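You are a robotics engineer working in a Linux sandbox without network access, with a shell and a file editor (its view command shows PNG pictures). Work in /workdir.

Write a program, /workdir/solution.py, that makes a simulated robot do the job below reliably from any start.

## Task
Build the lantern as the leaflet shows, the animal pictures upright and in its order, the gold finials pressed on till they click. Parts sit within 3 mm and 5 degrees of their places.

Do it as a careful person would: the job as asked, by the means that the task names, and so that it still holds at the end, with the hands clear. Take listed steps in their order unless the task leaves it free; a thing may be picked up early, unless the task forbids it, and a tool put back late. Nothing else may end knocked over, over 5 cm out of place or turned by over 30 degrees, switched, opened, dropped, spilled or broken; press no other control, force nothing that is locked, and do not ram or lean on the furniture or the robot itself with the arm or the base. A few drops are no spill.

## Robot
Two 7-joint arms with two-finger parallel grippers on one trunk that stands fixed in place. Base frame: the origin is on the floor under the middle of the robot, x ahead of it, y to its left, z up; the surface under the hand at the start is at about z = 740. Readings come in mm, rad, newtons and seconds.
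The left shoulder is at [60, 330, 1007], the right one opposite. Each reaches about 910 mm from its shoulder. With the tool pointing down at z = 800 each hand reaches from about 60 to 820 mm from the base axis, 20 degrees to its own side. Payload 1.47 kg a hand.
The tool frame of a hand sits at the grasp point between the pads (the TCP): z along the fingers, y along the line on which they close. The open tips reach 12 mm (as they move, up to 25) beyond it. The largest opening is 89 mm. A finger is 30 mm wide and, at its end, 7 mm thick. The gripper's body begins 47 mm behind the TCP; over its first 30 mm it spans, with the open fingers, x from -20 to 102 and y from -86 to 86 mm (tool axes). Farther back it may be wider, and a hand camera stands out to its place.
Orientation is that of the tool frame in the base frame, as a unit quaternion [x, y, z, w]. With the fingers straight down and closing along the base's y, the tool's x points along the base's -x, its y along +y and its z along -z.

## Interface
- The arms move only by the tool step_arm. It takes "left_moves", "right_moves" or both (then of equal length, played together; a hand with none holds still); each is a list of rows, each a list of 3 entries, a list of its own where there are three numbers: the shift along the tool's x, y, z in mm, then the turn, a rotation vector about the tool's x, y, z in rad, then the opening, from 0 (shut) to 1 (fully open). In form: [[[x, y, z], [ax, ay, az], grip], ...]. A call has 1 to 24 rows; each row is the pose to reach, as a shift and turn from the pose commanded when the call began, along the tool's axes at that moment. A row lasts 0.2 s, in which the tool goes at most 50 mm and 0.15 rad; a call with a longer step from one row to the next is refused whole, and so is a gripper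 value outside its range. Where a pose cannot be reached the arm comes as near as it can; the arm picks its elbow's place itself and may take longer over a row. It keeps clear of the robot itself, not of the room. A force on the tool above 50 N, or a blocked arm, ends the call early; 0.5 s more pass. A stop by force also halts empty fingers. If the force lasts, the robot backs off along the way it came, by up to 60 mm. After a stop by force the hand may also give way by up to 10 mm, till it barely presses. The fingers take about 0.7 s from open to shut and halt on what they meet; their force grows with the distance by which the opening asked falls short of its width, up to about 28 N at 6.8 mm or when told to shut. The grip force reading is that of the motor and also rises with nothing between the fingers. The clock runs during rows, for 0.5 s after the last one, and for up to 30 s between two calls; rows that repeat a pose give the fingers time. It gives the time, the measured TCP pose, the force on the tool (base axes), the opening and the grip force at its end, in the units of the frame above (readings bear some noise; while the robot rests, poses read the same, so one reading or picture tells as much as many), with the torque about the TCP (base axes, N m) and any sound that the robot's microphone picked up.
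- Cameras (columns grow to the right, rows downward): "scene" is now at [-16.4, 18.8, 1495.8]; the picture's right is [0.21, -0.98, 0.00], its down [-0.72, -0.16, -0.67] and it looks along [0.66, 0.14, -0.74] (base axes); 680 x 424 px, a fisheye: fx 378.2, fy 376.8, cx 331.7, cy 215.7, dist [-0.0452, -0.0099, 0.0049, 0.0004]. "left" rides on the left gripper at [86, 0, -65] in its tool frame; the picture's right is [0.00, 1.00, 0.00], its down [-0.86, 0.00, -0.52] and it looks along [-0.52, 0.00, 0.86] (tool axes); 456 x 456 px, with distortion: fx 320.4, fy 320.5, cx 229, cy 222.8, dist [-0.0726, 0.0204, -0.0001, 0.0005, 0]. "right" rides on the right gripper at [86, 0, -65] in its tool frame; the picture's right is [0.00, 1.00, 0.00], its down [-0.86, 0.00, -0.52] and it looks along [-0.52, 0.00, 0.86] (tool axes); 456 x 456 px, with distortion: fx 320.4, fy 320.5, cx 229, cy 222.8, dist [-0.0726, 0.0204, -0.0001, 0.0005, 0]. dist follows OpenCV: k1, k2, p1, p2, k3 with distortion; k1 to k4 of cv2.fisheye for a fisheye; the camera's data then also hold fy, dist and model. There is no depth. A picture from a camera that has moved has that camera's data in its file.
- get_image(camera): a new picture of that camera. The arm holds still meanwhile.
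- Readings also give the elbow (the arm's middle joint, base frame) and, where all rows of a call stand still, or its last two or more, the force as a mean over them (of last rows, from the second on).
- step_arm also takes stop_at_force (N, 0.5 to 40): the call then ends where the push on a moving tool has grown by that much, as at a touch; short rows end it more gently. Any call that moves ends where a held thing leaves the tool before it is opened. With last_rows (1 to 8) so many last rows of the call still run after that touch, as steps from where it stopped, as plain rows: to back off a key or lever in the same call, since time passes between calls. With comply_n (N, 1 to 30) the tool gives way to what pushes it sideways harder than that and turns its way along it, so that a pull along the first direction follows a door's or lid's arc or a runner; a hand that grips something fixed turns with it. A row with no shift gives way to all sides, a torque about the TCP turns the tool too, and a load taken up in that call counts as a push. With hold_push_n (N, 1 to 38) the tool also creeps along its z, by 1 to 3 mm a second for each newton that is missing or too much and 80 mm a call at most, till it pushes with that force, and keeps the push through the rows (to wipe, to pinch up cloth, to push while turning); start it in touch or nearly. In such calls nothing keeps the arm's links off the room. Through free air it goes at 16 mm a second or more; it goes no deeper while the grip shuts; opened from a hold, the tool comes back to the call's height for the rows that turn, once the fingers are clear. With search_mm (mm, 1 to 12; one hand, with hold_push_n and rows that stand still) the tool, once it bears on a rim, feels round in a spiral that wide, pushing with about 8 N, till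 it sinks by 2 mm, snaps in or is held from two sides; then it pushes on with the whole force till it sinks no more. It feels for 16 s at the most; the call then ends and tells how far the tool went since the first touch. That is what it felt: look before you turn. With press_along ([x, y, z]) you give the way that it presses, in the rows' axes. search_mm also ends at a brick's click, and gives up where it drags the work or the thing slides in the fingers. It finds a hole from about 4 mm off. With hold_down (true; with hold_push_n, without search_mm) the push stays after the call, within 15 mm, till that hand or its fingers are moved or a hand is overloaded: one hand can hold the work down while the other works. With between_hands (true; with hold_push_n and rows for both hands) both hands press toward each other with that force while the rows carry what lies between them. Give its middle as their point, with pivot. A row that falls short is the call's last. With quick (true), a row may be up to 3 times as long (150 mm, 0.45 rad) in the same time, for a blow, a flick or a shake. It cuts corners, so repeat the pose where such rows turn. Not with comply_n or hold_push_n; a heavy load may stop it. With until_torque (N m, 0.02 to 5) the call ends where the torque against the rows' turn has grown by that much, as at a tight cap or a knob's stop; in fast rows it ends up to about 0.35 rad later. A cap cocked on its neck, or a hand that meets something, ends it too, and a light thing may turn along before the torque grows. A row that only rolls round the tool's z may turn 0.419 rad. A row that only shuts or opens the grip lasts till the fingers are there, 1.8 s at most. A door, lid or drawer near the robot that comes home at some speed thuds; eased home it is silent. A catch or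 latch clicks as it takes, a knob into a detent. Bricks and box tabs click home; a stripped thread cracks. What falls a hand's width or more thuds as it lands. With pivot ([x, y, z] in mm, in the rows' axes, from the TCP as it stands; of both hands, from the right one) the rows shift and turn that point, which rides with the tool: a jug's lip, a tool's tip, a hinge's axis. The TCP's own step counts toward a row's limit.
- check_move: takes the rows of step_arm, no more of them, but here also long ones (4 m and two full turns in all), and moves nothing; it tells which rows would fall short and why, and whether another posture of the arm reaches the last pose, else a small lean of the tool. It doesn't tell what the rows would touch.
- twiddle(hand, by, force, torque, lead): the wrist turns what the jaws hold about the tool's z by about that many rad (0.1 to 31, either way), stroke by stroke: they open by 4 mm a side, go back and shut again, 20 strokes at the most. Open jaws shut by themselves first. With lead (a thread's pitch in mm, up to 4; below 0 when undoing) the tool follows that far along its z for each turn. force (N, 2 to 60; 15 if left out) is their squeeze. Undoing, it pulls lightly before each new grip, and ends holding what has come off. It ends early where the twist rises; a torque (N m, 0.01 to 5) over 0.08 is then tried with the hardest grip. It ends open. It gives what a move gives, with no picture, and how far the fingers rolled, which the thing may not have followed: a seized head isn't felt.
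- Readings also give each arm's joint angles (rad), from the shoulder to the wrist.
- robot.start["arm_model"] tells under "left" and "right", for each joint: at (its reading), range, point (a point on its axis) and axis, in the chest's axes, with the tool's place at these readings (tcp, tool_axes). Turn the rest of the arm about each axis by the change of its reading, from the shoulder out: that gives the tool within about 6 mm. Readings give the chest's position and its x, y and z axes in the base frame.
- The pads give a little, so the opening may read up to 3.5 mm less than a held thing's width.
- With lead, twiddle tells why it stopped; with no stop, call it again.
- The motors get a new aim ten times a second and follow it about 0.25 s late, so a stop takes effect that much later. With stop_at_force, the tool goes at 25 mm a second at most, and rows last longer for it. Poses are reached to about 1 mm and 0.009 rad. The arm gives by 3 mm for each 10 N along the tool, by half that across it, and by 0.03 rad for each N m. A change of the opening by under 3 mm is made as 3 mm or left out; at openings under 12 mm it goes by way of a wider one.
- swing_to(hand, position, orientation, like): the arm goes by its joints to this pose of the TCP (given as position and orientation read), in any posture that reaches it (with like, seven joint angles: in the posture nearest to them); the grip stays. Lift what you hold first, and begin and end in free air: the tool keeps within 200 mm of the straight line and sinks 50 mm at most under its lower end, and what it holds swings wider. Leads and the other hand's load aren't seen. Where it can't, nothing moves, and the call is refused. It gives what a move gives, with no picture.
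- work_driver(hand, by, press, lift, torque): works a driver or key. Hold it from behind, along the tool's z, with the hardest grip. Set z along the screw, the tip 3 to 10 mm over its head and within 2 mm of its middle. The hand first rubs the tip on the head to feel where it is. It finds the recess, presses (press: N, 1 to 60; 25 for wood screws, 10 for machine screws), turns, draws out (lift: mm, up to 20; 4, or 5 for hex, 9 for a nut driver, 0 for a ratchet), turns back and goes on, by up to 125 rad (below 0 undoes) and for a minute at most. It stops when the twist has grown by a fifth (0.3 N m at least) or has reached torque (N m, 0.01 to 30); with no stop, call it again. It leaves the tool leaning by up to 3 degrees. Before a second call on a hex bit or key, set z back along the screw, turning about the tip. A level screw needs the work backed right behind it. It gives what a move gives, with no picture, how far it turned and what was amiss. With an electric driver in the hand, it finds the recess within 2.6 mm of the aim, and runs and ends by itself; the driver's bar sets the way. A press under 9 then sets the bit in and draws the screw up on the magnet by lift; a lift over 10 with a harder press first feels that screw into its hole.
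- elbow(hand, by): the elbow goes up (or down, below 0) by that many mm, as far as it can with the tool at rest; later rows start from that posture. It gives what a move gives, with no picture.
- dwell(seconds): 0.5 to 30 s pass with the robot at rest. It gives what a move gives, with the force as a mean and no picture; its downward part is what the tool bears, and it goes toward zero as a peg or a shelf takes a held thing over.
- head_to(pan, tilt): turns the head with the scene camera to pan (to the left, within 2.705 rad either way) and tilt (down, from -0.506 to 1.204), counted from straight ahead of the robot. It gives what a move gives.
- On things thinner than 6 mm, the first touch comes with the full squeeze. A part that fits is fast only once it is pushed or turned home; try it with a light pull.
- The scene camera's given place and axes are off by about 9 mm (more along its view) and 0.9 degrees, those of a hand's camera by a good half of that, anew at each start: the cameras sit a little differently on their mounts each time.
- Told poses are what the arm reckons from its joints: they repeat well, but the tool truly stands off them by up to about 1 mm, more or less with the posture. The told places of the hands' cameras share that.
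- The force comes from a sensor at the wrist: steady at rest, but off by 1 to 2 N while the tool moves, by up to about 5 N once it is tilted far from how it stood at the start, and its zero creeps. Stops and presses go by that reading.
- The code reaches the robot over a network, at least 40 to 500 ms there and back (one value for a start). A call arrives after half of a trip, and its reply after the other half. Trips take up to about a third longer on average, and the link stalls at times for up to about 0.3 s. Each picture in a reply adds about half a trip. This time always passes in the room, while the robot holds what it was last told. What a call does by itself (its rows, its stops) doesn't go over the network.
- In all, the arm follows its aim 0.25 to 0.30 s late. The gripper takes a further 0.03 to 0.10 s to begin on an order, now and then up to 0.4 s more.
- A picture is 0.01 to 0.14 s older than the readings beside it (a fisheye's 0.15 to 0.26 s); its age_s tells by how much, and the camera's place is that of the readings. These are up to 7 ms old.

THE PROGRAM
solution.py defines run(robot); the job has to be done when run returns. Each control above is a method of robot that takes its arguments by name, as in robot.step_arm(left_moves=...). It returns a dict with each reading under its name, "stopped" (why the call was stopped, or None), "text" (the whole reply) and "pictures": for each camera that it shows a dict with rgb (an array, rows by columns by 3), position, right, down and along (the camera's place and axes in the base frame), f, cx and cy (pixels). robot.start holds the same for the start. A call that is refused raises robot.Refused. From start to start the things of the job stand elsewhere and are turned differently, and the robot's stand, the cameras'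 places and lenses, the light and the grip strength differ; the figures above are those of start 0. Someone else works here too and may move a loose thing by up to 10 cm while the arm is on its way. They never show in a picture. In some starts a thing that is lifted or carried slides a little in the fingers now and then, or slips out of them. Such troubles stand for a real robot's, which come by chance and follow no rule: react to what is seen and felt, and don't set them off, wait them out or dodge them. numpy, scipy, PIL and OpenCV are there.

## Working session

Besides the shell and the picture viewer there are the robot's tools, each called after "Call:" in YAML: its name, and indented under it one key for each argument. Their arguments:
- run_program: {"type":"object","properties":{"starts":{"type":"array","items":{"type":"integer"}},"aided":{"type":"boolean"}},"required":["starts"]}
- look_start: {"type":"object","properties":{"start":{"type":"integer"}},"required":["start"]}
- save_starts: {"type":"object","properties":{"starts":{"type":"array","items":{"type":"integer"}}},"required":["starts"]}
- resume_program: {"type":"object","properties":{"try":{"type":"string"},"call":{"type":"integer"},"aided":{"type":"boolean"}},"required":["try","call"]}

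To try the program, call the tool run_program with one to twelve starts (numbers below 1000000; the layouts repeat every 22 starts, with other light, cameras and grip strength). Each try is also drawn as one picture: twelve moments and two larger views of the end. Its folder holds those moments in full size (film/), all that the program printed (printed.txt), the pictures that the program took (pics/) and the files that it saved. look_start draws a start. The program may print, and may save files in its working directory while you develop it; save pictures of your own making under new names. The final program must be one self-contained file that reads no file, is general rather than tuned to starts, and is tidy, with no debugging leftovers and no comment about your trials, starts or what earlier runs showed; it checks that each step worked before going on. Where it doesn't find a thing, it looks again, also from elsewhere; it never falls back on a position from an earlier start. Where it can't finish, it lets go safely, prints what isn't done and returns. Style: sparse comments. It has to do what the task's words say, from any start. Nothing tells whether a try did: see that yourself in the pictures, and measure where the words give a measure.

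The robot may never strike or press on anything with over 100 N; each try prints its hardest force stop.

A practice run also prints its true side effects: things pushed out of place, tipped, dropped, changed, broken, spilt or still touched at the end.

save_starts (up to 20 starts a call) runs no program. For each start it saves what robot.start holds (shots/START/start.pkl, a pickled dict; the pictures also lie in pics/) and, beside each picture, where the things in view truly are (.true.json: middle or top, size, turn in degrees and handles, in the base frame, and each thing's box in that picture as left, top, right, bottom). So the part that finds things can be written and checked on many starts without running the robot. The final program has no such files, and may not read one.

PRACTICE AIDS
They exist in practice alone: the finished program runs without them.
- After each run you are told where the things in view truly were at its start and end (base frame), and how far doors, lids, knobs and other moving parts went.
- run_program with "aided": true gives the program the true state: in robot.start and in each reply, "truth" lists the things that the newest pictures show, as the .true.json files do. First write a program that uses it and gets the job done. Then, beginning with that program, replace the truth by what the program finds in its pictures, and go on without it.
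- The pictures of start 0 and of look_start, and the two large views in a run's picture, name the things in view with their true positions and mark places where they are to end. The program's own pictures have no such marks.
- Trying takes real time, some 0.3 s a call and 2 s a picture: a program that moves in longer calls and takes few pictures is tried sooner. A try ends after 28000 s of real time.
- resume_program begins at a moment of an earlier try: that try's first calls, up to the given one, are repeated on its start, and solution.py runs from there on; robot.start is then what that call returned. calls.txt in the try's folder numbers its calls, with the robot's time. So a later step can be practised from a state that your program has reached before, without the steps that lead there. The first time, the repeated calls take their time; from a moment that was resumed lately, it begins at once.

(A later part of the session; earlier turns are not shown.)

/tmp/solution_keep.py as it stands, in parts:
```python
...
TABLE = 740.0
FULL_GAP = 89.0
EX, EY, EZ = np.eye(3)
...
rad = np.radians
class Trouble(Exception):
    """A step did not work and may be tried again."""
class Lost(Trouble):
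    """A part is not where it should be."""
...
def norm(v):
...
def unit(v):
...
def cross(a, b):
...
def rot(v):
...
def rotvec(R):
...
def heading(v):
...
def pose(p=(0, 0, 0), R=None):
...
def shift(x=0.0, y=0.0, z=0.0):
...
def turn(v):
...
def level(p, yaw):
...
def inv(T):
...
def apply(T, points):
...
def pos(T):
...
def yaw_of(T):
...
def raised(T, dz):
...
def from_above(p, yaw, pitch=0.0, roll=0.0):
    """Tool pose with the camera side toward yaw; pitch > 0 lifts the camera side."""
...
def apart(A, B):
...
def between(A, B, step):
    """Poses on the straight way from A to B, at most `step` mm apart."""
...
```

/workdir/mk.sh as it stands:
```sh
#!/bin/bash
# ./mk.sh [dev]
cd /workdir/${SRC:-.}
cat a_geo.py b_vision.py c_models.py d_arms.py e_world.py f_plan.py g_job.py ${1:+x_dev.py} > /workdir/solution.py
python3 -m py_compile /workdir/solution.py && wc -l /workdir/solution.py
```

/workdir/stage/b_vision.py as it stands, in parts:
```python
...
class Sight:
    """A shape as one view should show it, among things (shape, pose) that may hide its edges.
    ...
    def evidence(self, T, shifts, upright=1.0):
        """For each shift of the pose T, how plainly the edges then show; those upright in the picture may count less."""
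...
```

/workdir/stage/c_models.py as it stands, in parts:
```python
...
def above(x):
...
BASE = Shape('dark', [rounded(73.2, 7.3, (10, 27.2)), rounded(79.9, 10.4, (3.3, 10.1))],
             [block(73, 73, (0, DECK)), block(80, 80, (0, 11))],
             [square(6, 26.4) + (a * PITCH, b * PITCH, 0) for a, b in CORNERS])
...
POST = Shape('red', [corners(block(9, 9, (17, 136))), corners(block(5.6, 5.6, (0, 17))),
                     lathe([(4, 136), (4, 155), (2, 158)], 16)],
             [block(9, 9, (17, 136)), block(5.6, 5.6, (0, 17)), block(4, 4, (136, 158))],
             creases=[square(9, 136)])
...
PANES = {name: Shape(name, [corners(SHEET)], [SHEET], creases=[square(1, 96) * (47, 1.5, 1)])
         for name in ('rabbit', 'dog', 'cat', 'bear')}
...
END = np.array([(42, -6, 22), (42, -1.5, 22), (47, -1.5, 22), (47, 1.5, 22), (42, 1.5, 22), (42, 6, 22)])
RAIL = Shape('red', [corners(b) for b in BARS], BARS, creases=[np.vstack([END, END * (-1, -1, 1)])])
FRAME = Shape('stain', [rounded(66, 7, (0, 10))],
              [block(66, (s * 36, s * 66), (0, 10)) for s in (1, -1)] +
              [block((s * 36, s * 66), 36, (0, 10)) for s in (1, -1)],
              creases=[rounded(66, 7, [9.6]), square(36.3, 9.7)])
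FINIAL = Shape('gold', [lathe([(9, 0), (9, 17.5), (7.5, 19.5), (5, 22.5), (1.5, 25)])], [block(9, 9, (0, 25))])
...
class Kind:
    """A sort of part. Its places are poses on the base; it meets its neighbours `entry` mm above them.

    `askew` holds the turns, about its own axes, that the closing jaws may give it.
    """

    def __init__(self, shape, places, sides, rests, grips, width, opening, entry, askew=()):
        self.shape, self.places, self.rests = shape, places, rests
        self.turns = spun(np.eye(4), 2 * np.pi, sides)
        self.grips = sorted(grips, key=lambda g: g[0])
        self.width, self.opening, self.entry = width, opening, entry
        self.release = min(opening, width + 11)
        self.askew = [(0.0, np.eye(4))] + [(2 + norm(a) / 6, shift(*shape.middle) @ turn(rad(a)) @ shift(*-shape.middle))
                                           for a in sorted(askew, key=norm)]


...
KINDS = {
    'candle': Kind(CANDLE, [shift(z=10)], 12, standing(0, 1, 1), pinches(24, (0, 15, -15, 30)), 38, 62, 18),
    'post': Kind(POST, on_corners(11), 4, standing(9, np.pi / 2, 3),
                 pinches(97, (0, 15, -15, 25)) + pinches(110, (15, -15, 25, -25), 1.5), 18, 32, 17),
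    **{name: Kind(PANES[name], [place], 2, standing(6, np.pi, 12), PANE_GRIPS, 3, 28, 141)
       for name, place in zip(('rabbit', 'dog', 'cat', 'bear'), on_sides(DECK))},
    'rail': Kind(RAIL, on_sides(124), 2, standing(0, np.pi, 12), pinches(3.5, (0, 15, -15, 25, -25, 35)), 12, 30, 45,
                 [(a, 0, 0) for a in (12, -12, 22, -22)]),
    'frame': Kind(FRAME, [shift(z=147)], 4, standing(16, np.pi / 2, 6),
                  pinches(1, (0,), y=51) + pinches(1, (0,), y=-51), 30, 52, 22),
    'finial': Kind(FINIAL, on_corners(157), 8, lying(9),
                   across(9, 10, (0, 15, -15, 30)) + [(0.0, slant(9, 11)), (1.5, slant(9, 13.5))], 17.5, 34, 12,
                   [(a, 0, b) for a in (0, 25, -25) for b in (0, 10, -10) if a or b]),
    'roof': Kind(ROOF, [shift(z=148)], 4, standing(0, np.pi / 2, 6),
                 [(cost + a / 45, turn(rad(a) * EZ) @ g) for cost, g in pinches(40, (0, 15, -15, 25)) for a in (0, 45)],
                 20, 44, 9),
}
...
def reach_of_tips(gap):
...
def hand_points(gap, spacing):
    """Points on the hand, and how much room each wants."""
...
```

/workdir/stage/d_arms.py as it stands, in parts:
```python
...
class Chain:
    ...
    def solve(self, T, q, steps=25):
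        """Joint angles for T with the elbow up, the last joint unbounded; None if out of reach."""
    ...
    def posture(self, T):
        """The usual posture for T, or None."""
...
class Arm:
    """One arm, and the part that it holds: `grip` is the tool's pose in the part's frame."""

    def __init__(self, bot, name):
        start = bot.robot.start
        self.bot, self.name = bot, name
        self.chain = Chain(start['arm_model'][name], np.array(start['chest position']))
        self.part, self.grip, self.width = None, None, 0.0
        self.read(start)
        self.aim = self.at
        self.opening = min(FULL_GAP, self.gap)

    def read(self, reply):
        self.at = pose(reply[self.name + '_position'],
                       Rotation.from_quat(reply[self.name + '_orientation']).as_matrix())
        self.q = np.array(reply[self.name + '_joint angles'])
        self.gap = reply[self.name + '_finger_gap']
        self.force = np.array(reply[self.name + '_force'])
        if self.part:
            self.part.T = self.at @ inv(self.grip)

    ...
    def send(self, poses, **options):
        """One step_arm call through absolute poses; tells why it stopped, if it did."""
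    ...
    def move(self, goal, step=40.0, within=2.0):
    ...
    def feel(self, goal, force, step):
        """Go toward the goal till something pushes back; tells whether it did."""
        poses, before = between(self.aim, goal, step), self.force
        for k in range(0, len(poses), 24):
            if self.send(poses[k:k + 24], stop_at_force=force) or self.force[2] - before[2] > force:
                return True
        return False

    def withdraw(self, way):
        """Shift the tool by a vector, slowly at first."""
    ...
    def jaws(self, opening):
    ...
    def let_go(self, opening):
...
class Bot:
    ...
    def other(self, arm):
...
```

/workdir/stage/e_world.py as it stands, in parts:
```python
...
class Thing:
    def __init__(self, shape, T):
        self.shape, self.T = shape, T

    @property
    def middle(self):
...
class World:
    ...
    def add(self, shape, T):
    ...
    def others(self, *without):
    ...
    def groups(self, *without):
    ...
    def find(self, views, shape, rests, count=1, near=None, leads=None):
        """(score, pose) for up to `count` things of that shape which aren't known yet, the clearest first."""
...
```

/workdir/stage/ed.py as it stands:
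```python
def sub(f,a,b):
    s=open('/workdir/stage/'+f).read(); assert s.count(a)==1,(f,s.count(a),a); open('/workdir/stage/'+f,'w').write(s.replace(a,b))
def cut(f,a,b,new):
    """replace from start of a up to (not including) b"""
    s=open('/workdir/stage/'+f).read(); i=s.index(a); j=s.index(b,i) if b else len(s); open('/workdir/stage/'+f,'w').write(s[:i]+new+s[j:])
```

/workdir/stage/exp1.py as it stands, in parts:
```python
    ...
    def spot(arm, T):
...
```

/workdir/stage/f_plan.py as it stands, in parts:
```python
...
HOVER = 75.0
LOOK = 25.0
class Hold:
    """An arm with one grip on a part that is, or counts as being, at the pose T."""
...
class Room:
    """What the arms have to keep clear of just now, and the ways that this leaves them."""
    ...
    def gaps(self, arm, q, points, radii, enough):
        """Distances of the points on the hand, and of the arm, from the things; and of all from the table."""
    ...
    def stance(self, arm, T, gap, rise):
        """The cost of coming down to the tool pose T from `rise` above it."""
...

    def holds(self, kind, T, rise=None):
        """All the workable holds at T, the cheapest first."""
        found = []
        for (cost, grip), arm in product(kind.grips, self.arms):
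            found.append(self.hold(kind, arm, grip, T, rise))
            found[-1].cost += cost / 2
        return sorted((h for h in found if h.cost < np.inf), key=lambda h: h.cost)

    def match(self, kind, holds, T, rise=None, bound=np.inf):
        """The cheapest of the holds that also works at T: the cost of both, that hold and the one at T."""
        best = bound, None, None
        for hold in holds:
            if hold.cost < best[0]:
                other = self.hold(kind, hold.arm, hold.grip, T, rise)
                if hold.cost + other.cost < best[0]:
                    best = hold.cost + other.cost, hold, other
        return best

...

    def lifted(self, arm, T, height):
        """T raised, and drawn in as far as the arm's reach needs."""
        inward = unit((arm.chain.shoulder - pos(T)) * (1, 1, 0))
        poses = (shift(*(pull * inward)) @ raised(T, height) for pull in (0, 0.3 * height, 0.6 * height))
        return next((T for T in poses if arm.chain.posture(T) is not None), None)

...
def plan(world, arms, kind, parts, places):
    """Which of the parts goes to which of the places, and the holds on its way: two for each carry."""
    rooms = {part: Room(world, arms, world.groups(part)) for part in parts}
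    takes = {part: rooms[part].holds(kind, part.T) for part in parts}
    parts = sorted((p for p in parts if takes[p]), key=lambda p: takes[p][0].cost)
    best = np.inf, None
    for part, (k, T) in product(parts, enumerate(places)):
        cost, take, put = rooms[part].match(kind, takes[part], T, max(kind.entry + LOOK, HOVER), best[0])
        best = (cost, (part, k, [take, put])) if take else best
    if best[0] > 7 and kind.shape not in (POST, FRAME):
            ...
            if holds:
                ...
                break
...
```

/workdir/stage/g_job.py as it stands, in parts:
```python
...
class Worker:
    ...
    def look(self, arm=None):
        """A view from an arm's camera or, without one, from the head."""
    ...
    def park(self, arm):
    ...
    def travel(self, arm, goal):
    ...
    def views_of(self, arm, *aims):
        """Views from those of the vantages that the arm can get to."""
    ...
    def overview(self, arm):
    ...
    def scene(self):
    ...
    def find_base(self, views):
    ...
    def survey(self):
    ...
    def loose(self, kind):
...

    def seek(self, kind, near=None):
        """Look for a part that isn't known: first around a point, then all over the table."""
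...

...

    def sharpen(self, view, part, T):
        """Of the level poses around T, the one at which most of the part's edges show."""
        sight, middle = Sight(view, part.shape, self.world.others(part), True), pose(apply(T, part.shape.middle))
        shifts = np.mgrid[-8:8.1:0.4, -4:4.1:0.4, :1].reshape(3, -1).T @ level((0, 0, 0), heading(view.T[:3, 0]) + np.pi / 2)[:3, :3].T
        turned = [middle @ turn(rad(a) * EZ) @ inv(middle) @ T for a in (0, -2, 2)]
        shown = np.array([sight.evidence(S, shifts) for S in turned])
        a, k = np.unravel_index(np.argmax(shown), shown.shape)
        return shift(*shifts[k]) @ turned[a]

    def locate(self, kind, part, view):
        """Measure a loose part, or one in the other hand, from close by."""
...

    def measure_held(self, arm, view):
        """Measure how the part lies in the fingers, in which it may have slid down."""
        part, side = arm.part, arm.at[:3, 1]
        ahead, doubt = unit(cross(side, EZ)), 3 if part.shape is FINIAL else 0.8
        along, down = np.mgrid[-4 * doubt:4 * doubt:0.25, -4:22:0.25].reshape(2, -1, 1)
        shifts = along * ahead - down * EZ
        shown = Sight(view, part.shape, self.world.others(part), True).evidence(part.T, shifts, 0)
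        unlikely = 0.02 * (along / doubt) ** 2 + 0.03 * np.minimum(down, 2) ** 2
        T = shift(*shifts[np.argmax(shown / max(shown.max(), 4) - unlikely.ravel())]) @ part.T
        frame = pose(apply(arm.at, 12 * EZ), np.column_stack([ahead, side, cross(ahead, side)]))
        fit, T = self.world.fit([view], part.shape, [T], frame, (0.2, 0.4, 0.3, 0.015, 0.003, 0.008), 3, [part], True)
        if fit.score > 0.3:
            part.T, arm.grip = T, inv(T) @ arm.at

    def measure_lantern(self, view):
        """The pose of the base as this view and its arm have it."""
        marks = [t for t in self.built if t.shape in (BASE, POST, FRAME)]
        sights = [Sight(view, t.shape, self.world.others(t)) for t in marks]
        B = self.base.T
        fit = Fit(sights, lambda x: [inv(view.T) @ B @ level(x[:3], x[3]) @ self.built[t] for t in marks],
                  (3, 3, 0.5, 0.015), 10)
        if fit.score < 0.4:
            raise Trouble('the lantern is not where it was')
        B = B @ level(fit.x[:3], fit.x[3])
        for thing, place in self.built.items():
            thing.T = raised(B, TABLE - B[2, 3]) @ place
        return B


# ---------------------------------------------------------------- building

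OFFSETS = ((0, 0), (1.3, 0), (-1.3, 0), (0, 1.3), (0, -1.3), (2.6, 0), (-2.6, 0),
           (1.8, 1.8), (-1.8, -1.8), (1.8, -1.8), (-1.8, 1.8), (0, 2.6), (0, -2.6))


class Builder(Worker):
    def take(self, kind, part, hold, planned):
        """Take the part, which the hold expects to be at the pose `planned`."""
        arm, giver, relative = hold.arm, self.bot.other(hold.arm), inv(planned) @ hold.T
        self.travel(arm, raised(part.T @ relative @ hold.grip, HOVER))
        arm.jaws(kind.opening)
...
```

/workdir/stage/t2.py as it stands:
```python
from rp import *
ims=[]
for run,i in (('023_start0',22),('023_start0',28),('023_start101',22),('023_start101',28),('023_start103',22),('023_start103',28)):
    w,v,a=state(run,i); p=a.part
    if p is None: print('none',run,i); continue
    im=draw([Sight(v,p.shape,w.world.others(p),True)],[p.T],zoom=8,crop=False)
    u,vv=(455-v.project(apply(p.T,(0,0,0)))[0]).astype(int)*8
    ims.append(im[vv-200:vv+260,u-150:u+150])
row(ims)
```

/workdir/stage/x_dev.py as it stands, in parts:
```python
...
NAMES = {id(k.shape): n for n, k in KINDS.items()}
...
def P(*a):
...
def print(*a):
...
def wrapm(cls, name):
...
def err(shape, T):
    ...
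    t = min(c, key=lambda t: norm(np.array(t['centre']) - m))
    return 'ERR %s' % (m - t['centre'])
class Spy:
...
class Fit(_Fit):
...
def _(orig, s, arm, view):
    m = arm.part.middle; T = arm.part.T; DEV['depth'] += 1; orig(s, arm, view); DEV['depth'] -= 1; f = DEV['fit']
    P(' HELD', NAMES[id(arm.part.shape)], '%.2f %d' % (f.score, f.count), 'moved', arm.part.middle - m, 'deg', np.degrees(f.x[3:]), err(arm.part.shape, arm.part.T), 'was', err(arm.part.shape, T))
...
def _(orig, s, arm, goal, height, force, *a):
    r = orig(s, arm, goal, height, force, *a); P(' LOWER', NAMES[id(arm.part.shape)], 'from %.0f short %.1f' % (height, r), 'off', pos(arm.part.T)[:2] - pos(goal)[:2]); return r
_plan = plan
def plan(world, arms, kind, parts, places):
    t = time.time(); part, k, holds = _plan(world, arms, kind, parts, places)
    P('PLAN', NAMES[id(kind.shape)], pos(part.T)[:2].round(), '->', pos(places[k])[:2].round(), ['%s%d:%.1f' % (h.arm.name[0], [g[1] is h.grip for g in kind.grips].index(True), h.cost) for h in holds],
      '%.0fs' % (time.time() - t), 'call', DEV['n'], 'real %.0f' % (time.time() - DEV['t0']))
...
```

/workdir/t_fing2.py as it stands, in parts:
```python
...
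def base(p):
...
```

```bash
cd /workdir/stage && python3 - <<'E'
from ed import *
# ---- models
sub('c_models.py','''    """A sort of part. Its places are poses on the base; it meets its neighbours `entry` mm above them.

    `askew` holds the turns, about its own axes, that the closing jaws may give it.
    """

    def __init__(self, shape, places, sides, rests, grips, width, opening, entry, askew=()):''',
'''    """A sort of part. Its places are poses on the base; it meets its neighbours `entry` mm above them.

    It goes in with `push` N. `askew` holds the turns, about its own axes, that the closing jaws may give it.
    """

    def __init__(self, shape, places, sides, rests, grips, width, opening, entry, push, askew=()):''')
sub('c_models.py','''        self.width, self.opening, self.entry = width, opening, entry
''','''        self.width, self.opening, self.entry, self.push = width, opening, entry, push
        self.ledge = min(entry, 22)
''')
sub('c_models.py',"38, 62, 18),","38, 62, 18, 9),")
sub('c_models.py',"18, 32, 17),","18, 32, 17, 11),")
sub('c_models.py',"3, 28, 141)","3, 28, 141, 5)")
sub('c_models.py',"12, 30, 45,\n","12, 30, 45, 5,\n")
sub('c_models.py',"30, 52, 22),","30, 52, 22, 8),")
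sub('c_models.py',"17.5, 34, 12,\n","17.5, 34, 12, 8,\n")
sub('c_models.py',"20, 44, 9),","20, 44, 9, 6),")
# ---- arms
sub('d_arms.py','''    """One arm, and the part that it holds: `grip` is the tool's pose in the part's frame."""''',
'''    """One arm, and the part that it holds: `grip` is the tool's pose in the part's frame, `slid` how far it has sunk."""''')
sub('d_arms.py',"self.part, self.grip, self.width = None, None, 0.0","self.part, self.grip, self.width, self.slid = None, None, 0.0, 0.0")
sub('d_arms.py',"""        self.force = np.array(reply[self.name + '_force'])
""","""        self.force, self.moment = np.array(reply[self.name + '_force']), np.array(reply[self.name + '_moment'])
""")
# ---- world
sub('e_world.py','''        self.shape, self.T = shape, T

    @property''','''        self.shape, self.T, self.home = shape, T, T
        self.failed = []

    @property''')
# ---- plan
cut('f_plan.py','    def holds(self, kind, T, rise=None):','    def match(','''    def holds(self, kind, T, rise=None, failed=()):
        """All the workable holds at T, the cheapest first."""
        found = []
        for (cost, grip), arm in product(kind.grips, self.arms):
            found.append(self.hold(kind, arm, grip, T, rise))
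            found[-1].cost += cost / 2 + 2 * sum(h.arm is arm and h.grip is grip for h in failed)
        return sorted((h for h in found if h.cost < np.inf), key=lambda h: h.cost)

''')
cut('f_plan.py','    def lifted(self, arm, T, height):','def plan(','''    def lifts(self, arm, T, q):
        """Straight ways up from T, or back along the tool: for each its end and the postures on it."""
        inward = unit((arm.chain.shoulder - pos(T)) * (1, 1, 0))
        found = [(T, [q])]
        for height in (60, 130, 200):
            for way in (EZ, EZ + 0.3 * inward, EZ + 0.6 * inward, EZ - T[:3, 2]):
                top, postures = shift(*(height / way[2] * way)) @ T, [q]
                for S in between(T, top, 20) if arm.chain.posture(top) is not None else ():
                    postures.append(None if postures[-1] is None else arm.chain.solve(S, postures[-1]))
                if len(postures) > 1 and postures[-1] is not None:
                    found.append((top, postures))
        return found

    def route(self, arm, goal, load):
        """A way to the goal: the pose to rise to, the postures to swing through and the pose to sink from."""
        points, radii = hand_points(round(arm.opening), 20)
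        points, radii = np.vstack([points, load]), np.r_[radii, np.zeros(len(load))]

        def clearance(postures):
            return min(min(gaps.min(), table) for gaps, table in (self.gaps(arm, q, points, radii, 30) for q in postures))

        def ends(T, q):
            """The roomiest lift to each height, and how much tighter it is than T itself."""
            here, best = min(clearance([q]), 10), {}
            for top, postures in self.lifts(arm, T, q):
                height, room = round(top[2, 3] - T[2, 3]), clearance(postures)
                if room > min(here, 2) - 1 and above(here - room) < best.get(height, (np.inf,))[0] - 1:
                    best[height] = above(here - room), top, postures[-1]
            return here, best

        last = arm.chain.posture(goal)
        if last is None:
            raise Trouble('out of reach for the %s arm' % arm.name)
        (start, ups), (end, downs) = ends(arm.aim, arm.q), ends(goal, last)
        hub = arm.chain.posture(from_above(arm.chain.shoulder + (370, -0.3 * arm.chain.shoulder[1], 130), 0))
        best = -np.inf, None
        for by_hub, (up, down) in product((False, True), sorted(product(ups, downs), key=sum)):
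            (loss, A, first), (more, B, _) = ups[up], downs[down]
            postures = [first, arm.chain.posture(B)]
            if by_hub:
                postures.insert(1, np.r_[hub[:6], (first[6] + postures[1][6]) / 2])
            room = clearance(np.vstack([np.linspace(a, b, 2 + int(np.abs(a - b).max() / 0.05))
                                        for a, b in zip(postures, postures[1:])]))
            if room > min(start, end, 7) - 1 and room - 2 * max(loss, more) > best[0] + 1:
                best = room - 2 * max(loss, more), (A, postures, B)
            if best[0] > 20:
                break
        if best[1] is None:
            raise Trouble('no free way for the %s arm' % arm.name)
        return best[1]


''')
sub('f_plan.py','''    rooms = {part: Room(world, arms, world.groups(part)) for part in parts}
    takes = {part: rooms[part].holds(kind, part.T) for part in parts}
    parts = sorted((p for p in parts if takes[p]), key=lambda p: takes[p][0].cost)
''','''    rooms = {part: Room(world, arms, world.groups(part)) for part in parts}
    takes = ({arm.part: [Hold(0.0, arm, arm.grip, arm.part.T)] for arm in arms if arm.part} or
             {part: rooms[part].holds(kind, part.T, failed=part.failed) for part in parts})
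    parts = sorted((p for p in takes if takes[p]), key=lambda p: takes[p][0].cost)
''')
# ---- job
cut('g_job.py','    def seek(self, kind, near=None):','    def sharpen(','''    def free_arm(self, point):
        arm = min((a for a in self.bot.arms if not a.part), key=lambda a: norm(point - a.chain.shoulder))
        arm.jaws(FULL_GAP)
        return arm

    def views_around(self, point):
        point = np.r_[point[:2], TABLE]
        return self.views_of(self.free_arm(point), (point, 420), (point, 420, rad(20), np.pi / 2))

    def sweep(self):
        """Look all over the table for the parts that aren't known."""
        views = [self.scene()]
        for arm in self.bot.arms:
            if not arm.part:
                arm.jaws(FULL_GAP)
                views += self.overview(arm)
        for kind in KINDS.values():
            missing = len(kind.places) - sum(t.shape is kind.shape for t in self.world.things)
            for _, T in self.world.find(views, kind.shape, kind.rests, missing) if missing > 0 else ():
                self.world.add(kind.shape, T)

    def seek(self, kind, part):
        """Look for a part that went astray: first around where it was, then all over the table."""
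        self.world.things.remove(part)
        views = self.views_around(part.middle)
        found = views and self.world.find(views, kind.shape, kind.rests, near=(part.middle, 160))
        if found and found[0][0] > 0.1:
            self.world.add(kind.shape, found[0][1])
        else:
            self.sweep()

    def seek_lantern(self):
        views = self.views_around(pos(self.base.T))
        things, self.world.things = self.world.things, [t for t in self.world.things if t not in self.built]
        try:
            self.shift_lantern(self.find_base(views))
        finally:
            self.world.things = things

    def shift_lantern(self, B):
        for thing, place in self.built.items():
            thing.T = raised(B, TABLE - B[2, 3]) @ place

''')
cut('g_job.py','    def sharpen(','    def locate(','''    def sharpen(self, view, part, T):
        """Of the level poses around T, the one at which most of the part's edges show."""
        sight, middle = Sight(view, part.shape, self.world.others(part), True), pose(apply(T, part.shape.middle))
        shifts = apply(turn(yaw_of(view.T) * EZ), np.mgrid[-4:4.1:0.4, -8:8.1:0.4, :1].reshape(3, -1).T)
        turned = [middle @ turn(rad(a) * EZ) @ inv(middle) @ T for a in (0, -2, 2)]
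        shown = np.array([sight.evidence(S, shifts) for S in turned])
        a, k = np.unravel_index(np.argmax(shown), shown.shape)
        return shift(*shifts[k]) @ turned[a]

''')
cut('g_job.py','    def measure_held(',None,'''    def measure_held(self, arm, view):
        """Measure how the part lies in the fingers, in which it may have slid down."""
        part, side = arm.part, arm.at[:3, 1]
        ahead, doubt = unit(cross(side, EZ)), 3 if part.shape is FINIAL else 0.8
        tips = apply(arm.at, hand_points(round(arm.gap), 20)[0])[:, 2].min()
        depth = np.clip(apply(part.T, part.shape.points)[:, 2].max() - tips - 4, 1, 22)
        along, down = np.mgrid[-4 * doubt:4 * doubt:0.25, -3 - above(arm.slid):depth:0.25].reshape(2, -1, 1)
        shifts = along * ahead - down * EZ
        shown = Sight(view, part.shape, self.world.others(part), True).evidence(part.T, shifts, 0)
        unlikely = 0.02 * (along / doubt) ** 2 + 0.03 * np.minimum(np.abs(down), 2) ** 2
        T = shift(*shifts[np.argmax(shown / max(shown.max(), 4) - unlikely.ravel())]) @ part.T
        frame = pose(apply(arm.at, 12 * EZ), np.column_stack([ahead, side, cross(ahead, side)]))
        fit, T = self.world.fit([view], part.shape, [T], frame, (0.2, 0.4, 0.3, 0.015, 0.003, 0.008), 3, [part], True)
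        if fit.score > 0.3:
            arm.slid += part.T[2, 3] - T[2, 3]
            part.T, arm.grip = T, inv(T) @ arm.at

    def measure_lantern(self, view):
        """The pose of the base as this view and its arm have it; once the frame is on, that counts."""
        top = [t for t in self.built if t.shape is FRAME]
        marks = top or [t for t in self.built if t.shape in (BASE, POST)]
        sights = [Sight(view, t.shape, self.world.others(t), bool(top)) for t in marks]
        B = self.base.T
        fit = Fit(sights, lambda x: [inv(view.T) @ B @ level(x[:3], x[3]) @ self.built[t] for t in marks],
                  (3, 3, 0.5, 0.015), 10)
        if fit.score < 0.4:
            raise Lost(self.base)
        B = B @ level(fit.x[:3], fit.x[3])
        self.shift_lantern(B)
        return B

    def shows(self, part, view):
        """Whether the view shows a built-in part at its place."""
        middle = shift(*part.shape.middle)
        goal = self.measure_lantern(view) @ self.built[part]
        fit, T = self.world.fit([view], part.shape, [goal], goal @ middle, (1, 1, 1, 0.015, 0.015, 0.02), 5, [part], True)
        distance, bend = apart(T @ middle, goal @ middle)
        return fit.score > 0.5 and distance < 2.5 and bend < 0.06


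# ---------------------------------------------------------------- building

class Guess:
    """Where an opening may truly lie, counted from its measured place, after the tries that missed it."""

    spots = np.mgrid[-5:5.1:0.25, -5:5.1:0.25].reshape(2, -1).T

    def __init__(self):
        self.chance = (1 + (self.spots ** 2).sum(1) / 5) ** -3

    def fits(self, offsets):
        return np.exp(-(((self.spots - offsets[..., None, :]) / 1.1) ** 4).sum(-1))

    def best(self):
        return self.spots[np.argmax(self.fits(self.spots) @ self.chance)]

    def missed(self, offset, end):
        """`end` is 1 or -1 where the part bore on that end of its x axis, else 0."""
        self.chance *= 1 - 0.9 * self.fits(offset)
        if end:
            self.chance *= np.where(end * (offset - self.spots)[:, 0] > 0.6, 1, 0.1)


class Builder(Worker):
    def take(self, kind, part, hold, planned):
        """Take the part, which the hold expects to be at the pose `planned`."""
        arm, giver, relative = hold.arm, self.bot.other(hold.arm), inv(planned) @ hold.T
        part.failed.append(hold)
        self.travel(arm, raised(part.T @ relative @ hold.grip, HOVER))
        arm.jaws(kind.opening)
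        T = self.locate(kind, part, self.look(arm))
        distance, bend = apart(part.T @ relative @ hold.grip, T @ relative @ hold.grip)
        tool = T @ relative @ hold.grip
        if giver.part is not part:
            part.T = part.home = T
            if distance > 15 or bend > 0.25 or self.room(arm, part).stance(arm, tool, kind.opening, HOVER) == np.inf:
                raise Trouble('it lies otherwise than it seemed')
        arm.move(raised(tool, HOVER - 10), within=1)
        if arm.feel(tool, 5, 5):
            arm.withdraw(60 * EZ)
            raise Trouble('the fingers met something on their way down')
        arm.jaws(0)
        if abs(arm.gap - kind.width) > 1.5 + kind.width / 15:
            arm.jaws(kind.opening)
            arm.withdraw(HOVER * EZ)
            raise Trouble('the fingers missed it')
        if giver.part is part:
            giver.let_go(kind.opening)
            giver.withdraw(-HOVER * giver.at[:3, 2])
        gripped = T @ relative
        gripped = shift(*(apply(T, kind.shape.middle) - apply(gripped, kind.shape.middle))) @ gripped
        off = inv(tool) @ arm.at
        arm.part, arm.width, arm.slid, part.failed = part, arm.gap, 0.0, []
        arm.grip = inv(gripped) @ tool @ pose(pos(off) * (1, 0, 1), rot(rotvec(off[:3, :3]) * EY))
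        arm.withdraw(HOVER * EZ)

    def lower(self, arm, goal, height, force):
        """Bring the held part down on its goal from a height till it bears; gives how far above the goal it is."""
        tool = goal @ arm.grip
        start = raised(arm.at, above(tool[2, 3] + height + 9 - arm.at[2, 3]))
        arm.send([start] + between(start, raised(tool, height + 9), 8) + [raised(tool, height + h) for h in (7, 5)])
        arm.send([raised(tool, height + 4)], stop_at_force=force) or arm.feel(raised(tool, -9), force, 2.5)
        return arm.part.T[2, 3] - goal[2, 3]

    def set_down(self, kind, arm, T):
        part = arm.part
        self.travel(arm, raised(T, 2 * LOOK) @ arm.grip)
        self.measure_held(arm, self.look(arm))
        self.lower(arm, T, 12, 4)
        arm.let_go(kind.release)
        part.T = T
        arm.withdraw(HOVER * EZ)

    def put_aside(self, kind, arm):
        """Put the held part back where it came from or, failing that, on a free spot."""
        room = self.room(arm)
        for T in [arm.part.home] + [T for poses in room.spots(kind) for T in poses]:
            hold = room.hold(kind, arm, arm.grip, T, HOVER)
            if hold.cost < 10:
                return self.set_down(kind, arm, hold.T)
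        raise Trouble('there is no room to put it down')

    def bearing_end(self, arm):
        """Lean a little on a part that has caught: 1 or -1 for the end of its x axis that bears, else 0."""
        force, moment = arm.force, arm.moment
        arm.feel(raised(arm.aim, -4), 15, 2)
        push = max(arm.force[2] - force[2], 2)
        point = pos(arm.at) + 1000 * cross(EZ, arm.moment - moment) / push
        end = apply(inv(arm.part.T), point)[0]
        return np.sign(end) * (abs(end) > 20)

    def seat(self, kind, arm, place):
        """Feel the held part into its place and let go; tells whether it surely went all the way."""
        part = arm.part
        self.travel(arm, raised(self.base.T @ place, kind.entry + LOOK) @ arm.grip)
        view = self.look(arm)
        self.measure_held(arm, view)
        goal = self.measure_lantern(view) @ place
        guess, height, measured = Guess(), kind.entry, np.inf
        origin = goal @ arm.grip
        for _ in range(10):
            aim = goal @ shift(*guess.best())
            aim[:2, 3] += (pos(origin) - pos(goal @ arm.grip))[:2]
            height = self.lower(arm, aim, height, kind.push)
            if height > 2.5 and abs(height - measured) > 2.5:
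                self.measure_held(arm, self.look(arm))
                height = measured = part.T[2, 3] - goal[2, 3]
            past = height + arm.slid < kind.ledge - 4
            if past or height < 3.5:
                break
            offset = (goal[:3, :3].T @ (pos(arm.at) - pos(origin)))[:2]
            guess.missed(offset, self.bearing_end(arm) if kind.shape is RAIL else 0)
        else:
            arm.withdraw((kind.entry + LOOK - height) * EZ)
            raise Trouble('it does not go in')
        if height > 2.5:
            arm.feel(raised(arm.at, -height - 12), 12, 2.5)
            height = part.T[2, 3] - goal[2, 3]
        arm.let_go(kind.release)
        self.built[part], part.T = place, self.base.T @ place
        arm.withdraw(HOVER * EZ)
        return past and abs(height) < 2.5

    def press(self, part, near, forces):
        """Press on a built-in part with the shut fingertips, harder each time, till it clicks.

        Gives how far its top then stands above its place.
        """
        low, high = max(part.shape.blocks, key=lambda b: b[1, 2])
        top, clicks = apply(part.T, np.r_[(low + high)[:2] / 2, high[2]]), self.bot.clicks
        options = []
        for arm, spin in product(self.bot.arms, rad(np.arange(0, 360, 30))):
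            T = from_above(top, heading(top - arm.chain.shoulder) + spin) @ shift(z=-reach_of_tips(0))
            cost = self.room(arm, part).stance(arm, T, 0, HOVER) + abs(np.sin(spin)) - np.cos(spin) / 4 + 2 * (arm is not near)
            options.append((cost, arm, T))
        cost, arm, T = min(options, key=lambda option: option[0])
        if cost == np.inf:
            raise Trouble('the fingertips cannot get at it')
        arm.jaws(0)
        self.travel(arm, raised(T, 35))
        height = 20
        for force in (*forces, 0):
            arm.send([raised(arm.at, 3), raised(T, height + 10), raised(T, height + 7), raised(T, height + 5)])
            arm.feel(raised(T, -12), 3, 2.5)
            height = arm.at[2, 3] - T[2, 3]
            if not force or height < -5 or self.bot.clicks > clicks:
                break
            arm.feel(raised(arm.at, -50), force, 2)
        arm.withdraw(50 * EZ)
        return height

    def secure(self, kind, part, arm, sure, clicks):
        """Check a part that has been let go at its place, and press it home where that is needed."""
        seen = self.shows(part, self.look(arm))
        if kind.shape is FINIAL and self.bot.clicks == clicks:
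            height = self.press(part, arm, (15, 25, 35, 40))
        elif not (sure and seen):
            height = self.press(part, arm, (10,))
        else:
            return
        if abs(height) > 3.5:
            del self.built[part]
            part.T = raised(part.T, max(height, 0))
            raise Trouble('it stands too high') if height > 0 else Lost(part)
        if kind.shape is FINIAL and self.bot.clicks == clicks:
            print('a finial was pressed as hard as can be, but was not heard to click')

    def install(self, kind, places):
        """Bring one part to one of the places; gives the number of that place."""
        if not self.loose(kind):
            self.sweep()
        if not self.loose(kind):
            raise Trouble('it is not to be seen')
        B = self.base.T
        part, k, holds = plan(self.world, self.bot.arms, kind, self.loose(kind), [B @ place for place in places])
        if not holds[0].arm.part:
            self.take(kind, part, holds[0], part.T)
        if len(holds) > 2:
            _, down, again, _ = holds
            if kind.shape in PANES.values():
                self.travel(down.arm, down.T @ down.arm.grip)
                self.measure_held(down.arm, self.look(down.arm))
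            else:
                self.set_down(kind, down.arm, down.T)
            self.take(kind, part, again, down.T)
        arm, clicks = holds[-1].arm, self.bot.clicks
        sure = self.seat(kind, arm, inv(B) @ holds[-1].T)
        self.secure(kind, part, arm, sure, clicks)
        return k

    def recover(self, kind, trouble, tries):
        holder = next((arm for arm in self.bot.arms if arm.part), None)
        if isinstance(trouble, Lost) and trouble.part is self.base:
            self.seek_lantern()
        elif isinstance(trouble, Lost) and not holder:
            self.seek(kind, trouble.part)
        elif holder and tries % 2 == 0:
            self.put_aside(kind, holder)

    def build(self):
        self.survey()
        for name, kind in KINDS.items():
            places, tries, last = list(kind.places), 0, None
            while places:
                try:
                    if last:
                        self.recover(kind, last, tries)
                    places.pop(self.install(kind, places))
                    tries, last = 0, None
                except Trouble as trouble:
                    print('%s: %s' % (name, trouble))
                    tries, last = tries + 1, trouble
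                    if tries > 7:
                        raise
        for arm in self.bot.arms:
            self.park(arm)


def run(robot):
    try:
        Builder(robot).build()
    except Trouble as trouble:
        print('not finished:', trouble)
''')
sub('x_dev.py',"""'from %.0f short %.1f' % (height, r), 'off', pos(arm.part.T)[:2] - pos(goal)[:2]); return r""",
"""'from %.0f short %.1f slid %.1f' % (height, r, arm.slid), 'off', pos(arm.part.T)[:2] - pos(goal)[:2]); return r
@wrapm(Builder, 'bearing_end')
def _(orig, s, arm):
    m = arm.moment; r = orig(s, arm); P(' END', r, (arm.moment - m).round(2).tolist()); return r
@wrapm(Guess, 'missed')
def _(orig, s, offset, end):
    orig(s, offset, end); P(' MISSED', offset, 'next', s.best())
@wrapm(Builder, 'press')
def _(orig, s, part, *a):
    c = s.bot.clicks; r = orig(s, part, *a); P(' PRESS', NAMES[id(part.shape)], 'height %.1f clicks' % r, s.bot.clicks - c); return r
@wrapm(Builder, 'shows')
def _(orig, s, part, *a):
    r = orig(s, part, *a)
    if not r: P(' NOT SHOWN')
    return r""")
sub('x_dev.py',"[g[1] is h.grip for g in kind.grips].index(True)","([g[1] is h.grip for g in kind.grips] + [True]).index(True)")
sub('x_dev.py',"""    m = arm.part.middle; T = arm.part.T;""","""    m = arm.part.middle; T = arm.part.T.copy();""")
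sub('x_dev.py',"""    return 'ERR %s' % (m - t['centre'])""","""    return 'ERR %s' % (m - t['centre'] + (0, 0, 13 * (key == 'candle')))""")
E
cd .. && SRC=stage ./mk.sh dev; cat t_plan.py t_world.py; cat dev.py | head -30
```

```text
1771 /workdir/solution.py
from t_world import *
st=pickle.load(open('/workdir/shots/0/start.pkl','rb'))
class FakeRobot: start=st
def setup(i):
    lo,hi,th=pickle.load(open('worlds.pkl','rb'))[i]
    W=World(); W.low,W.high=lo,hi
    for n,T in th: W.add(SHAPES[n],T)
    return W,Bot(FakeRobot())
def desc(kind,h):
    k=[i for i,g in enumerate(kind.grips) if g[1] is h[0].grip][0]
    return '%s%d:%.0f+%.0f'%(h[0].arm.name[0].upper(),k,h[0].cost,h[1].cost)
def one(i):
    W,bot=setup(i); B=W.things[0].T; out=[]; t0=time.time()
    for name,kind in KINDS.items():
        parts=[t for t in W.things if t.shape is kind.shape]; places=[B@P for P in kind.places]; s=''
        while places and parts:
            try:
                part,j,h=plan(W,bot.arms,kind,parts,places); d=desc(kind,h)+('>'+desc(kind,h[2:]) if h[2:] else '')
                s+=' '+(d if h[2:] or h[0].cost+h[1].cost>2.5 else d[:2])
            except Trouble:
                part,j=parts[0],0; s+=' FAIL(%d,%d,%d)'%(*pos(part.T)[:2],len(Room(W,bot.arms,W.groups(part)).holds(kind,part.T)))
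            parts.remove(part); part.T=places.pop(j)
        out.append(name[:3]+s)
    return '%s (%d,%d) %.0fs '%(SURVEYS[i][-3:],*pos(B)[:2],time.time()-t0)+'|'.join(out)
if __name__=='__main__':
    from multiprocessing import Pool
    cv2.setNumThreads(1)
    for o in Pool(int(sys.argv[1])).imap(one,[int(a) for a in sys.argv[2:]] or range(22)): print(o,flush=True)
from dev import *
import time
NAMES={id(k.shape):n for n,k in KINDS.items()}; NAMES.update({id(globals()[n]):n for n in('BASE','LEAFLET','CARTON','PAD','RACK','STAND','REST')})
SHAPES={n:(KINDS[n].shape if n in KINDS else globals()[n]) for n in NAMES.values()}
def one(r):
    t=time.time(); log,V,B=survey(r); scene_fix(V[0],B); W=World(); W.find_table(V[0]); W.add(BASE,B)
    W.survey([V[i] for i in (0,1,2,3,4,10,11)])
    tr=truth_things(log); bad=[]
    for n,sh,T in tr:
        d=min([norm(apply(T,sh.middle)-x.middle) for x in W.things if x.shape is sh]+[999])
        if d>5: bad.append((n,round(d)))
    print(r,'%.0fs'%(time.time()-t),len(W.things),bad,flush=True)
    return W.low,W.high,[(NAMES[id(x.shape)],x.T) for x in W.things]
if __name__=='__main__':
    from multiprocessing import Pool
    cv2.setNumThreads(1)
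    pickle.dump(Pool(int(sys.argv[1])).map(one,SURVEYS,1),open('worlds.pkl','wb'))
import pickle,glob,sys,os,json
import numpy as np
from montage import mont
for f in ('a_geo.py','b_vision.py','c_models.py','d_arms.py','e_world.py','f_plan.py'):
    if os.path.exists('/workdir/'+f): exec(compile(open('/workdir/'+f).read().replace('found = np.vstack(found)','self.found = found = np.vstack(found)'),f,'exec'))
np.set_printoptions(precision=2,suppress=True,linewidth=170)
def load(run): return pickle.load(open('/workdir/runs/%s/log.pkl'%run,'rb'))
SURVEYS=[r[14:] for r in sorted(glob.glob('/workdir/runs/01[89]_*')+glob.glob('/workdir/runs/02[01]_*'),key=lambda r:int(r.split('start')[1]))]
def bgr(view,gamma=0.7): return (255*(np.clip(view.rgb[...,::-1],0,255)/255)**gamma).astype(np.uint8).copy()
def upright(view,im): return im if view.fisheye else im[::-1,::-1].copy()
def draw(sights,Ts,zoom=3,pad=20,crop=True,reach=3):
    view=sights[0].view; im=cv2.resize(bgr(view),None,fx=zoom,fy=zoom,interpolation=cv2.INTER_CUBIC); alluv=[np.zeros((0,2))]
    for s,T in zip(sights,Ts):
        M=inv(view.T)@T; s.measure(M,reach)
        if not len(s.points): continue
        uv=view.pixels(apply(M,s.points)); r=s.errors(M); alluv.append(uv)
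        for p,d,w in zip(uv,r,s.weight):
            c=(0,255,0) if abs(d)<0.6 and w>0.1 else (0,255,255) if abs(d)<1.2 and w>0.1 else (255,0,255) if w>0.1 else (255,128,0)
            cv2.circle(im,tuple(np.rint((p+0.5)*zoom-0.5).astype(int)),0 if zoom<3 else 1,c,-1)
    uv=np.vstack(alluv)
    if crop and len(uv):
        a=np.maximum((uv.min(0)-pad)*zoom,0).astype(int); b=((uv.max(0)+pad)*zoom).astype(int)
        im=im[a[1]:b[1],a[0]:b[0]]
    return upright(view,im)
def mkview(e,cams):
    p=e['pic']
    if e['hand']=='scene':
        told=pose(p['position'],rot(rotvec(np.column_stack([p['right'],p['down'],p['along']]))))
    else: told=e['at']@MOUNT
    hands=[]
```

```bash
cd /workdir/stage && python3 - <<'E'
from ed import *
sub('d_arms.py','''        """Go toward the goal till something pushes back; tells whether it did."""
        poses, before = between(self.aim, goal, step), self.force''','''        """Go straight down on the goal till something pushes back; tells whether it did."""
        poses, before = between(raised(goal, self.aim[2, 3] - goal[2, 3]), goal, step), self.force''')
sub('g_job.py',"        arm.send([raised(tool, height + 4)], stop_at_force=force) or arm.feel(raised(tool, -9), force, 2.5)","        arm.feel(raised(tool, -10), force, 2.5)")
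sub('g_job.py',"        arm.move(raised(tool, HOVER - 10), within=1)\n","        arm.move(raised(tool, HOVER - 12), step=6)\n")
E
cd .. && mkdir -p old/v1 && mv a_core.py a_geo.py b_vision.py c_models.py d_arms.py e_world.py f_plan.py dev.py t_*.py t2.py t3.py e[0-9].py sumfind.py x_util.py lib0.py kin0.py cam.py old/v1/ && sed -i 's/${SRC:-.}/stage/' mk.sh && ./mk.sh dev
```

```text
1771 /workdir/solution.py
```

Call:
run_program:
  starts: [0,101,103]
  aided: true

```text
start 0: the program ran to its end; ended at 1510 s after 816 calls; force stops 0; side effects: none; picture: runs/027_start0/film.png
truly, at the start (base frame, mm): electric candle middle [666.0, 199.0, 778.0], turned 113.0 degrees; grooved post middle [693.0, 441.0, 828.0], turned -85.0 degrees; grooved post middle [698.0, 391.0, 828.0], turned -85.0 degrees; grooved post middle [702.0, 341.0, 828.0], turned -85.0 degrees; grooved post middle [707.0, 292.0, 828.0], turned -85.0 degrees; rabbit pane middle [625.0, 685.0, 794.0], turned -79.0 degrees; fret rail middle [475.0, -93.0, 751.0], turned 3.0 degrees; dog pane middle [648.0, 567.0, 794.0], turned -79.0 degrees; fret rail middle [477.0, -202.0, 751.0], turned 171.0 degrees; cat pane middle [605.0, -45.0, 794.0], turned -93.0 degrees; fret rail middle [617.0, -308.0, 751.0], turned 125.0 degrees; bear pane middle [599.0, -165.0, 794.0], turned -93.0 degrees; fret rail middle [493.0, -8.0, 751.0], turned 175.0 degrees; top frame middle [483.0, 436.0, 761.0], turned -99.0 degrees; lantern roof middle [396.0, 673.0, 770.0], turned 4.0 degrees; gold finial middle [413.0, 271.0, 749.0], turned -57.0 degrees
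truly, at the end (base frame, mm): electric candle middle [541.0, 200.0, 788.0], turned 87.0 degrees; grooved post middle [488.0, 148.0, 830.0], turned 180.0 degrees; grooved post middle [488.0, 252.0, 830.0], turned -180.0 degrees; grooved post middle [592.0, 148.0, 830.0], turned 179.0 degrees; grooved post middle [592.0, 252.0, 830.0], turned -180.0 degrees; rabbit pane middle [488.0, 200.0, 816.0], turned -90.0 degrees; fret rail middle [488.0, 200.0, 875.0], turned 90.0 degrees; dog pane middle [540.0, 148.0, 816.0], turned 1.0 degrees; fret rail middle [540.0, 148.0, 875.0], turned -179.0 degrees; cat pane middle [592.0, 201.0, 816.0], turned 90.0 degrees; fret rail middle [592.0, 201.0, 875.0], turned 90.0 degrees; top frame middle [540.0, 200.0, 892.0], turned 0.0 degrees; lantern roof middle [396.0, 673.0, 770.0], turned 4.0 degrees; gold finial middle [488.0, 148.0, 910.0], turned -133.0 degrees; gold finial middle [592.0, 149.0, 911.0], turned -108.0 degrees; gold finial middle [488.0, 252.0, 910.0], turned 152.0 degrees
finial: it lies otherwise than it seemed
finial: it does not go in
finial: it does not go in
finial: it lies otherwise than it seemed
finial: the fingertips cannot get at it
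finial: it is not to be seen
finial: it is not to be seen
finial: it is not to be seen
finial: it is not to be seen
finial: it is not to be seen
finial: it is not to be seen
not finished: it is not to be seen

start 101: the program ran to its end; ended at 1781 s after 822 calls; force stops 0; side effects: none; picture: runs/027_start101/film.png
truly, at the start (base frame, mm): electric candle middle [726.0, 206.0, 778.0], turned 18.0 degrees; grooved post middle [725.0, 425.0, 828.0], turned -108.0 degrees; grooved post middle [710.0, 378.0, 828.0], turned -108.0 degrees; grooved post middle [694.0, 330.0, 828.0], turned -108.0 degrees; grooved post middle [679.0, 283.0, 828.0], turned -108.0 degrees; rabbit pane middle [636.0, 665.0, 794.0], turned -114.0 degrees; fret rail middle [482.0, -6.0, 751.0], turned 16.0 degrees; dog pane middle [588.0, 555.0, 794.0], turned -114.0 degrees; fret rail middle [742.0, 104.0, 751.0], turned -89.0 degrees; cat pane middle [663.0, -50.0, 794.0], turned -90.0 degrees; fret rail middle [420.0, -107.0, 751.0], turned 11.0 degrees; bear pane middle [663.0, -170.0, 794.0], turned -90.0 degrees; fret rail middle [591.0, 13.0, 751.0], turned -108.0 degrees; top frame middle [434.0, 387.0, 761.0], turned -99.0 degrees; lantern roof middle [396.0, 533.0, 770.0], turned -165.0 degrees; gold finial middle [369.0, 254.0, 749.0], turned -49.0 degrees
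truly, at the end (base frame, mm): electric candle middle [541.0, 200.0, 788.0], turned 15.0 degrees; grooved post middle [488.0, 148.0, 830.0], turned -180.0 degrees; grooved post middle [488.0, 252.0, 830.0], turned 180.0 degrees; grooved post middle [592.0, 148.0, 830.0], turned 180.0 degrees; rabbit pane middle [488.0, 200.0, 816.0], turned -90.0 degrees; fret rail middle [592.0, 199.0, 875.0], turned -90.0 degrees; dog pane middle [540.0, 148.0, 816.0], turned 0.0 degrees; cat pane middle [592.0, 200.0, 816.0], turned -90.0 degrees; fret rail middle [488.0, 200.0, 875.0], turned 90.0 degrees; top frame middle [540.0, 200.0, 892.0], turned -180.0 degrees; lantern roof middle [396.0, 533.0, 770.0], turned -165.0 degrees; gold finial middle [488.0, 252.0, 910.0], turned 119.0 degrees; gold finial middle [488.0, 148.0, 910.0], turned -138.0 degrees; gold finial middle [592.0, 252.0, 910.0], turned 28.0 degrees; pane stand middle [664.0, -110.0, 750.0], turned -90.0 degrees; frame rest middle [434.0, 387.0, 748.0], turned -99.0 degrees
finial: swing_to was refused: it found no way there; nothing moved
finial: swing_to was refused: it found no way there; nothing moved
finial: swing_to was refused: it found no way there; nothing moved
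finial: it does not go in
finial: it does not go in
finial: the fingertips cannot get at it
finial: it is not to be seen
finial: it is not to be seen
finial: it is not to be seen
finial: it is not to be seen
finial: it is not to be seen
not finished: it is not to be seen

start 103: the program ran to its end; ended at 1537 s after 814 calls; force stops 0; side effects: none; picture: runs/027_start103/film.png
truly, at the start (base frame, mm): electric candle middle [649.0, -290.0, 778.0], turned -116.0 degrees; grooved post middle [730.0, 309.0, 828.0], turned -92.0 degrees; grooved post middle [729.0, 259.0, 828.0], turned -92.0 degrees; grooved post middle [727.0, 209.0, 828.0], turned -92.0 degrees; grooved post middle [726.0, 159.0, 828.0], turned -92.0 degrees; rabbit pane middle [677.0, 559.0, 794.0], turned -83.0 degrees; fret rail middle [787.0, -174.0, 751.0], turned -86.0 degrees; dog pane middle [691.0, 439.0, 794.0], turned -83.0 degrees; fret rail middle [523.0, -125.0, 751.0], turned -115.0 degrees; cat pane middle [727.0, -128.0, 794.0], turned -89.0 degrees; fret rail middle [426.0, 50.0, 751.0], turned -135.0 degrees; bear pane middle [729.0, -248.0, 794.0], turned -89.0 degrees; fret rail middle [584.0, -211.0, 751.0], turned -90.0 degrees; top frame middle [469.0, 276.0, 761.0], turned -87.0 degrees; lantern roof middle [563.0, 433.0, 770.0], turned -103.0 degrees; gold finial middle [620.0, -346.0, 749.0], turned -161.0 degrees
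truly, at the end (base frame, mm): grooved post middle [538.0, 152.0, 830.0], turned -180.0 degrees; grooved post middle [642.0, 48.0, 830.0], turned 180.0 degrees; grooved post middle [538.0, 48.0, 830.0], turned -92.0 degrees; rabbit pane middle [538.0, 100.0, 816.0], turned -90.0 degrees; fret rail middle [642.0, 100.0, 875.0], turned -90.0 degrees; dog pane middle [591.0, 48.0, 816.0], turned 0.0 degrees; fret rail middle [538.0, 100.0, 875.0], turned -90.0 degrees; cat pane middle [642.0, 100.0, 816.0], turned -90.0 degrees; top frame middle [590.0, 100.0, 892.0], turned 180.0 degrees; lantern roof middle [563.0, 433.0, 770.0], turned -103.0 degrees; gold finial middle [538.0, 48.0, 910.0], turned -152.0 degrees; gold finial middle [257.0, 94.0, 758.0], turned -74.0 degrees; gold finial middle [757.0, -5.0, 749.0], turned 120.0 degrees; lantern plinth middle [590.0, 100.0, 754.0], turned -90.0 degrees
candle: it went astray
finial: it lies otherwise than it seemed
finial: it does not go in
finial: it does not go in
finial: it does not go in
finial: it went astray
finial: it does not go in
finial: it does not go in
finial: it does not go in
finial: the fingertips cannot get at it
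finial: it went astray
not finished: it went astray
```

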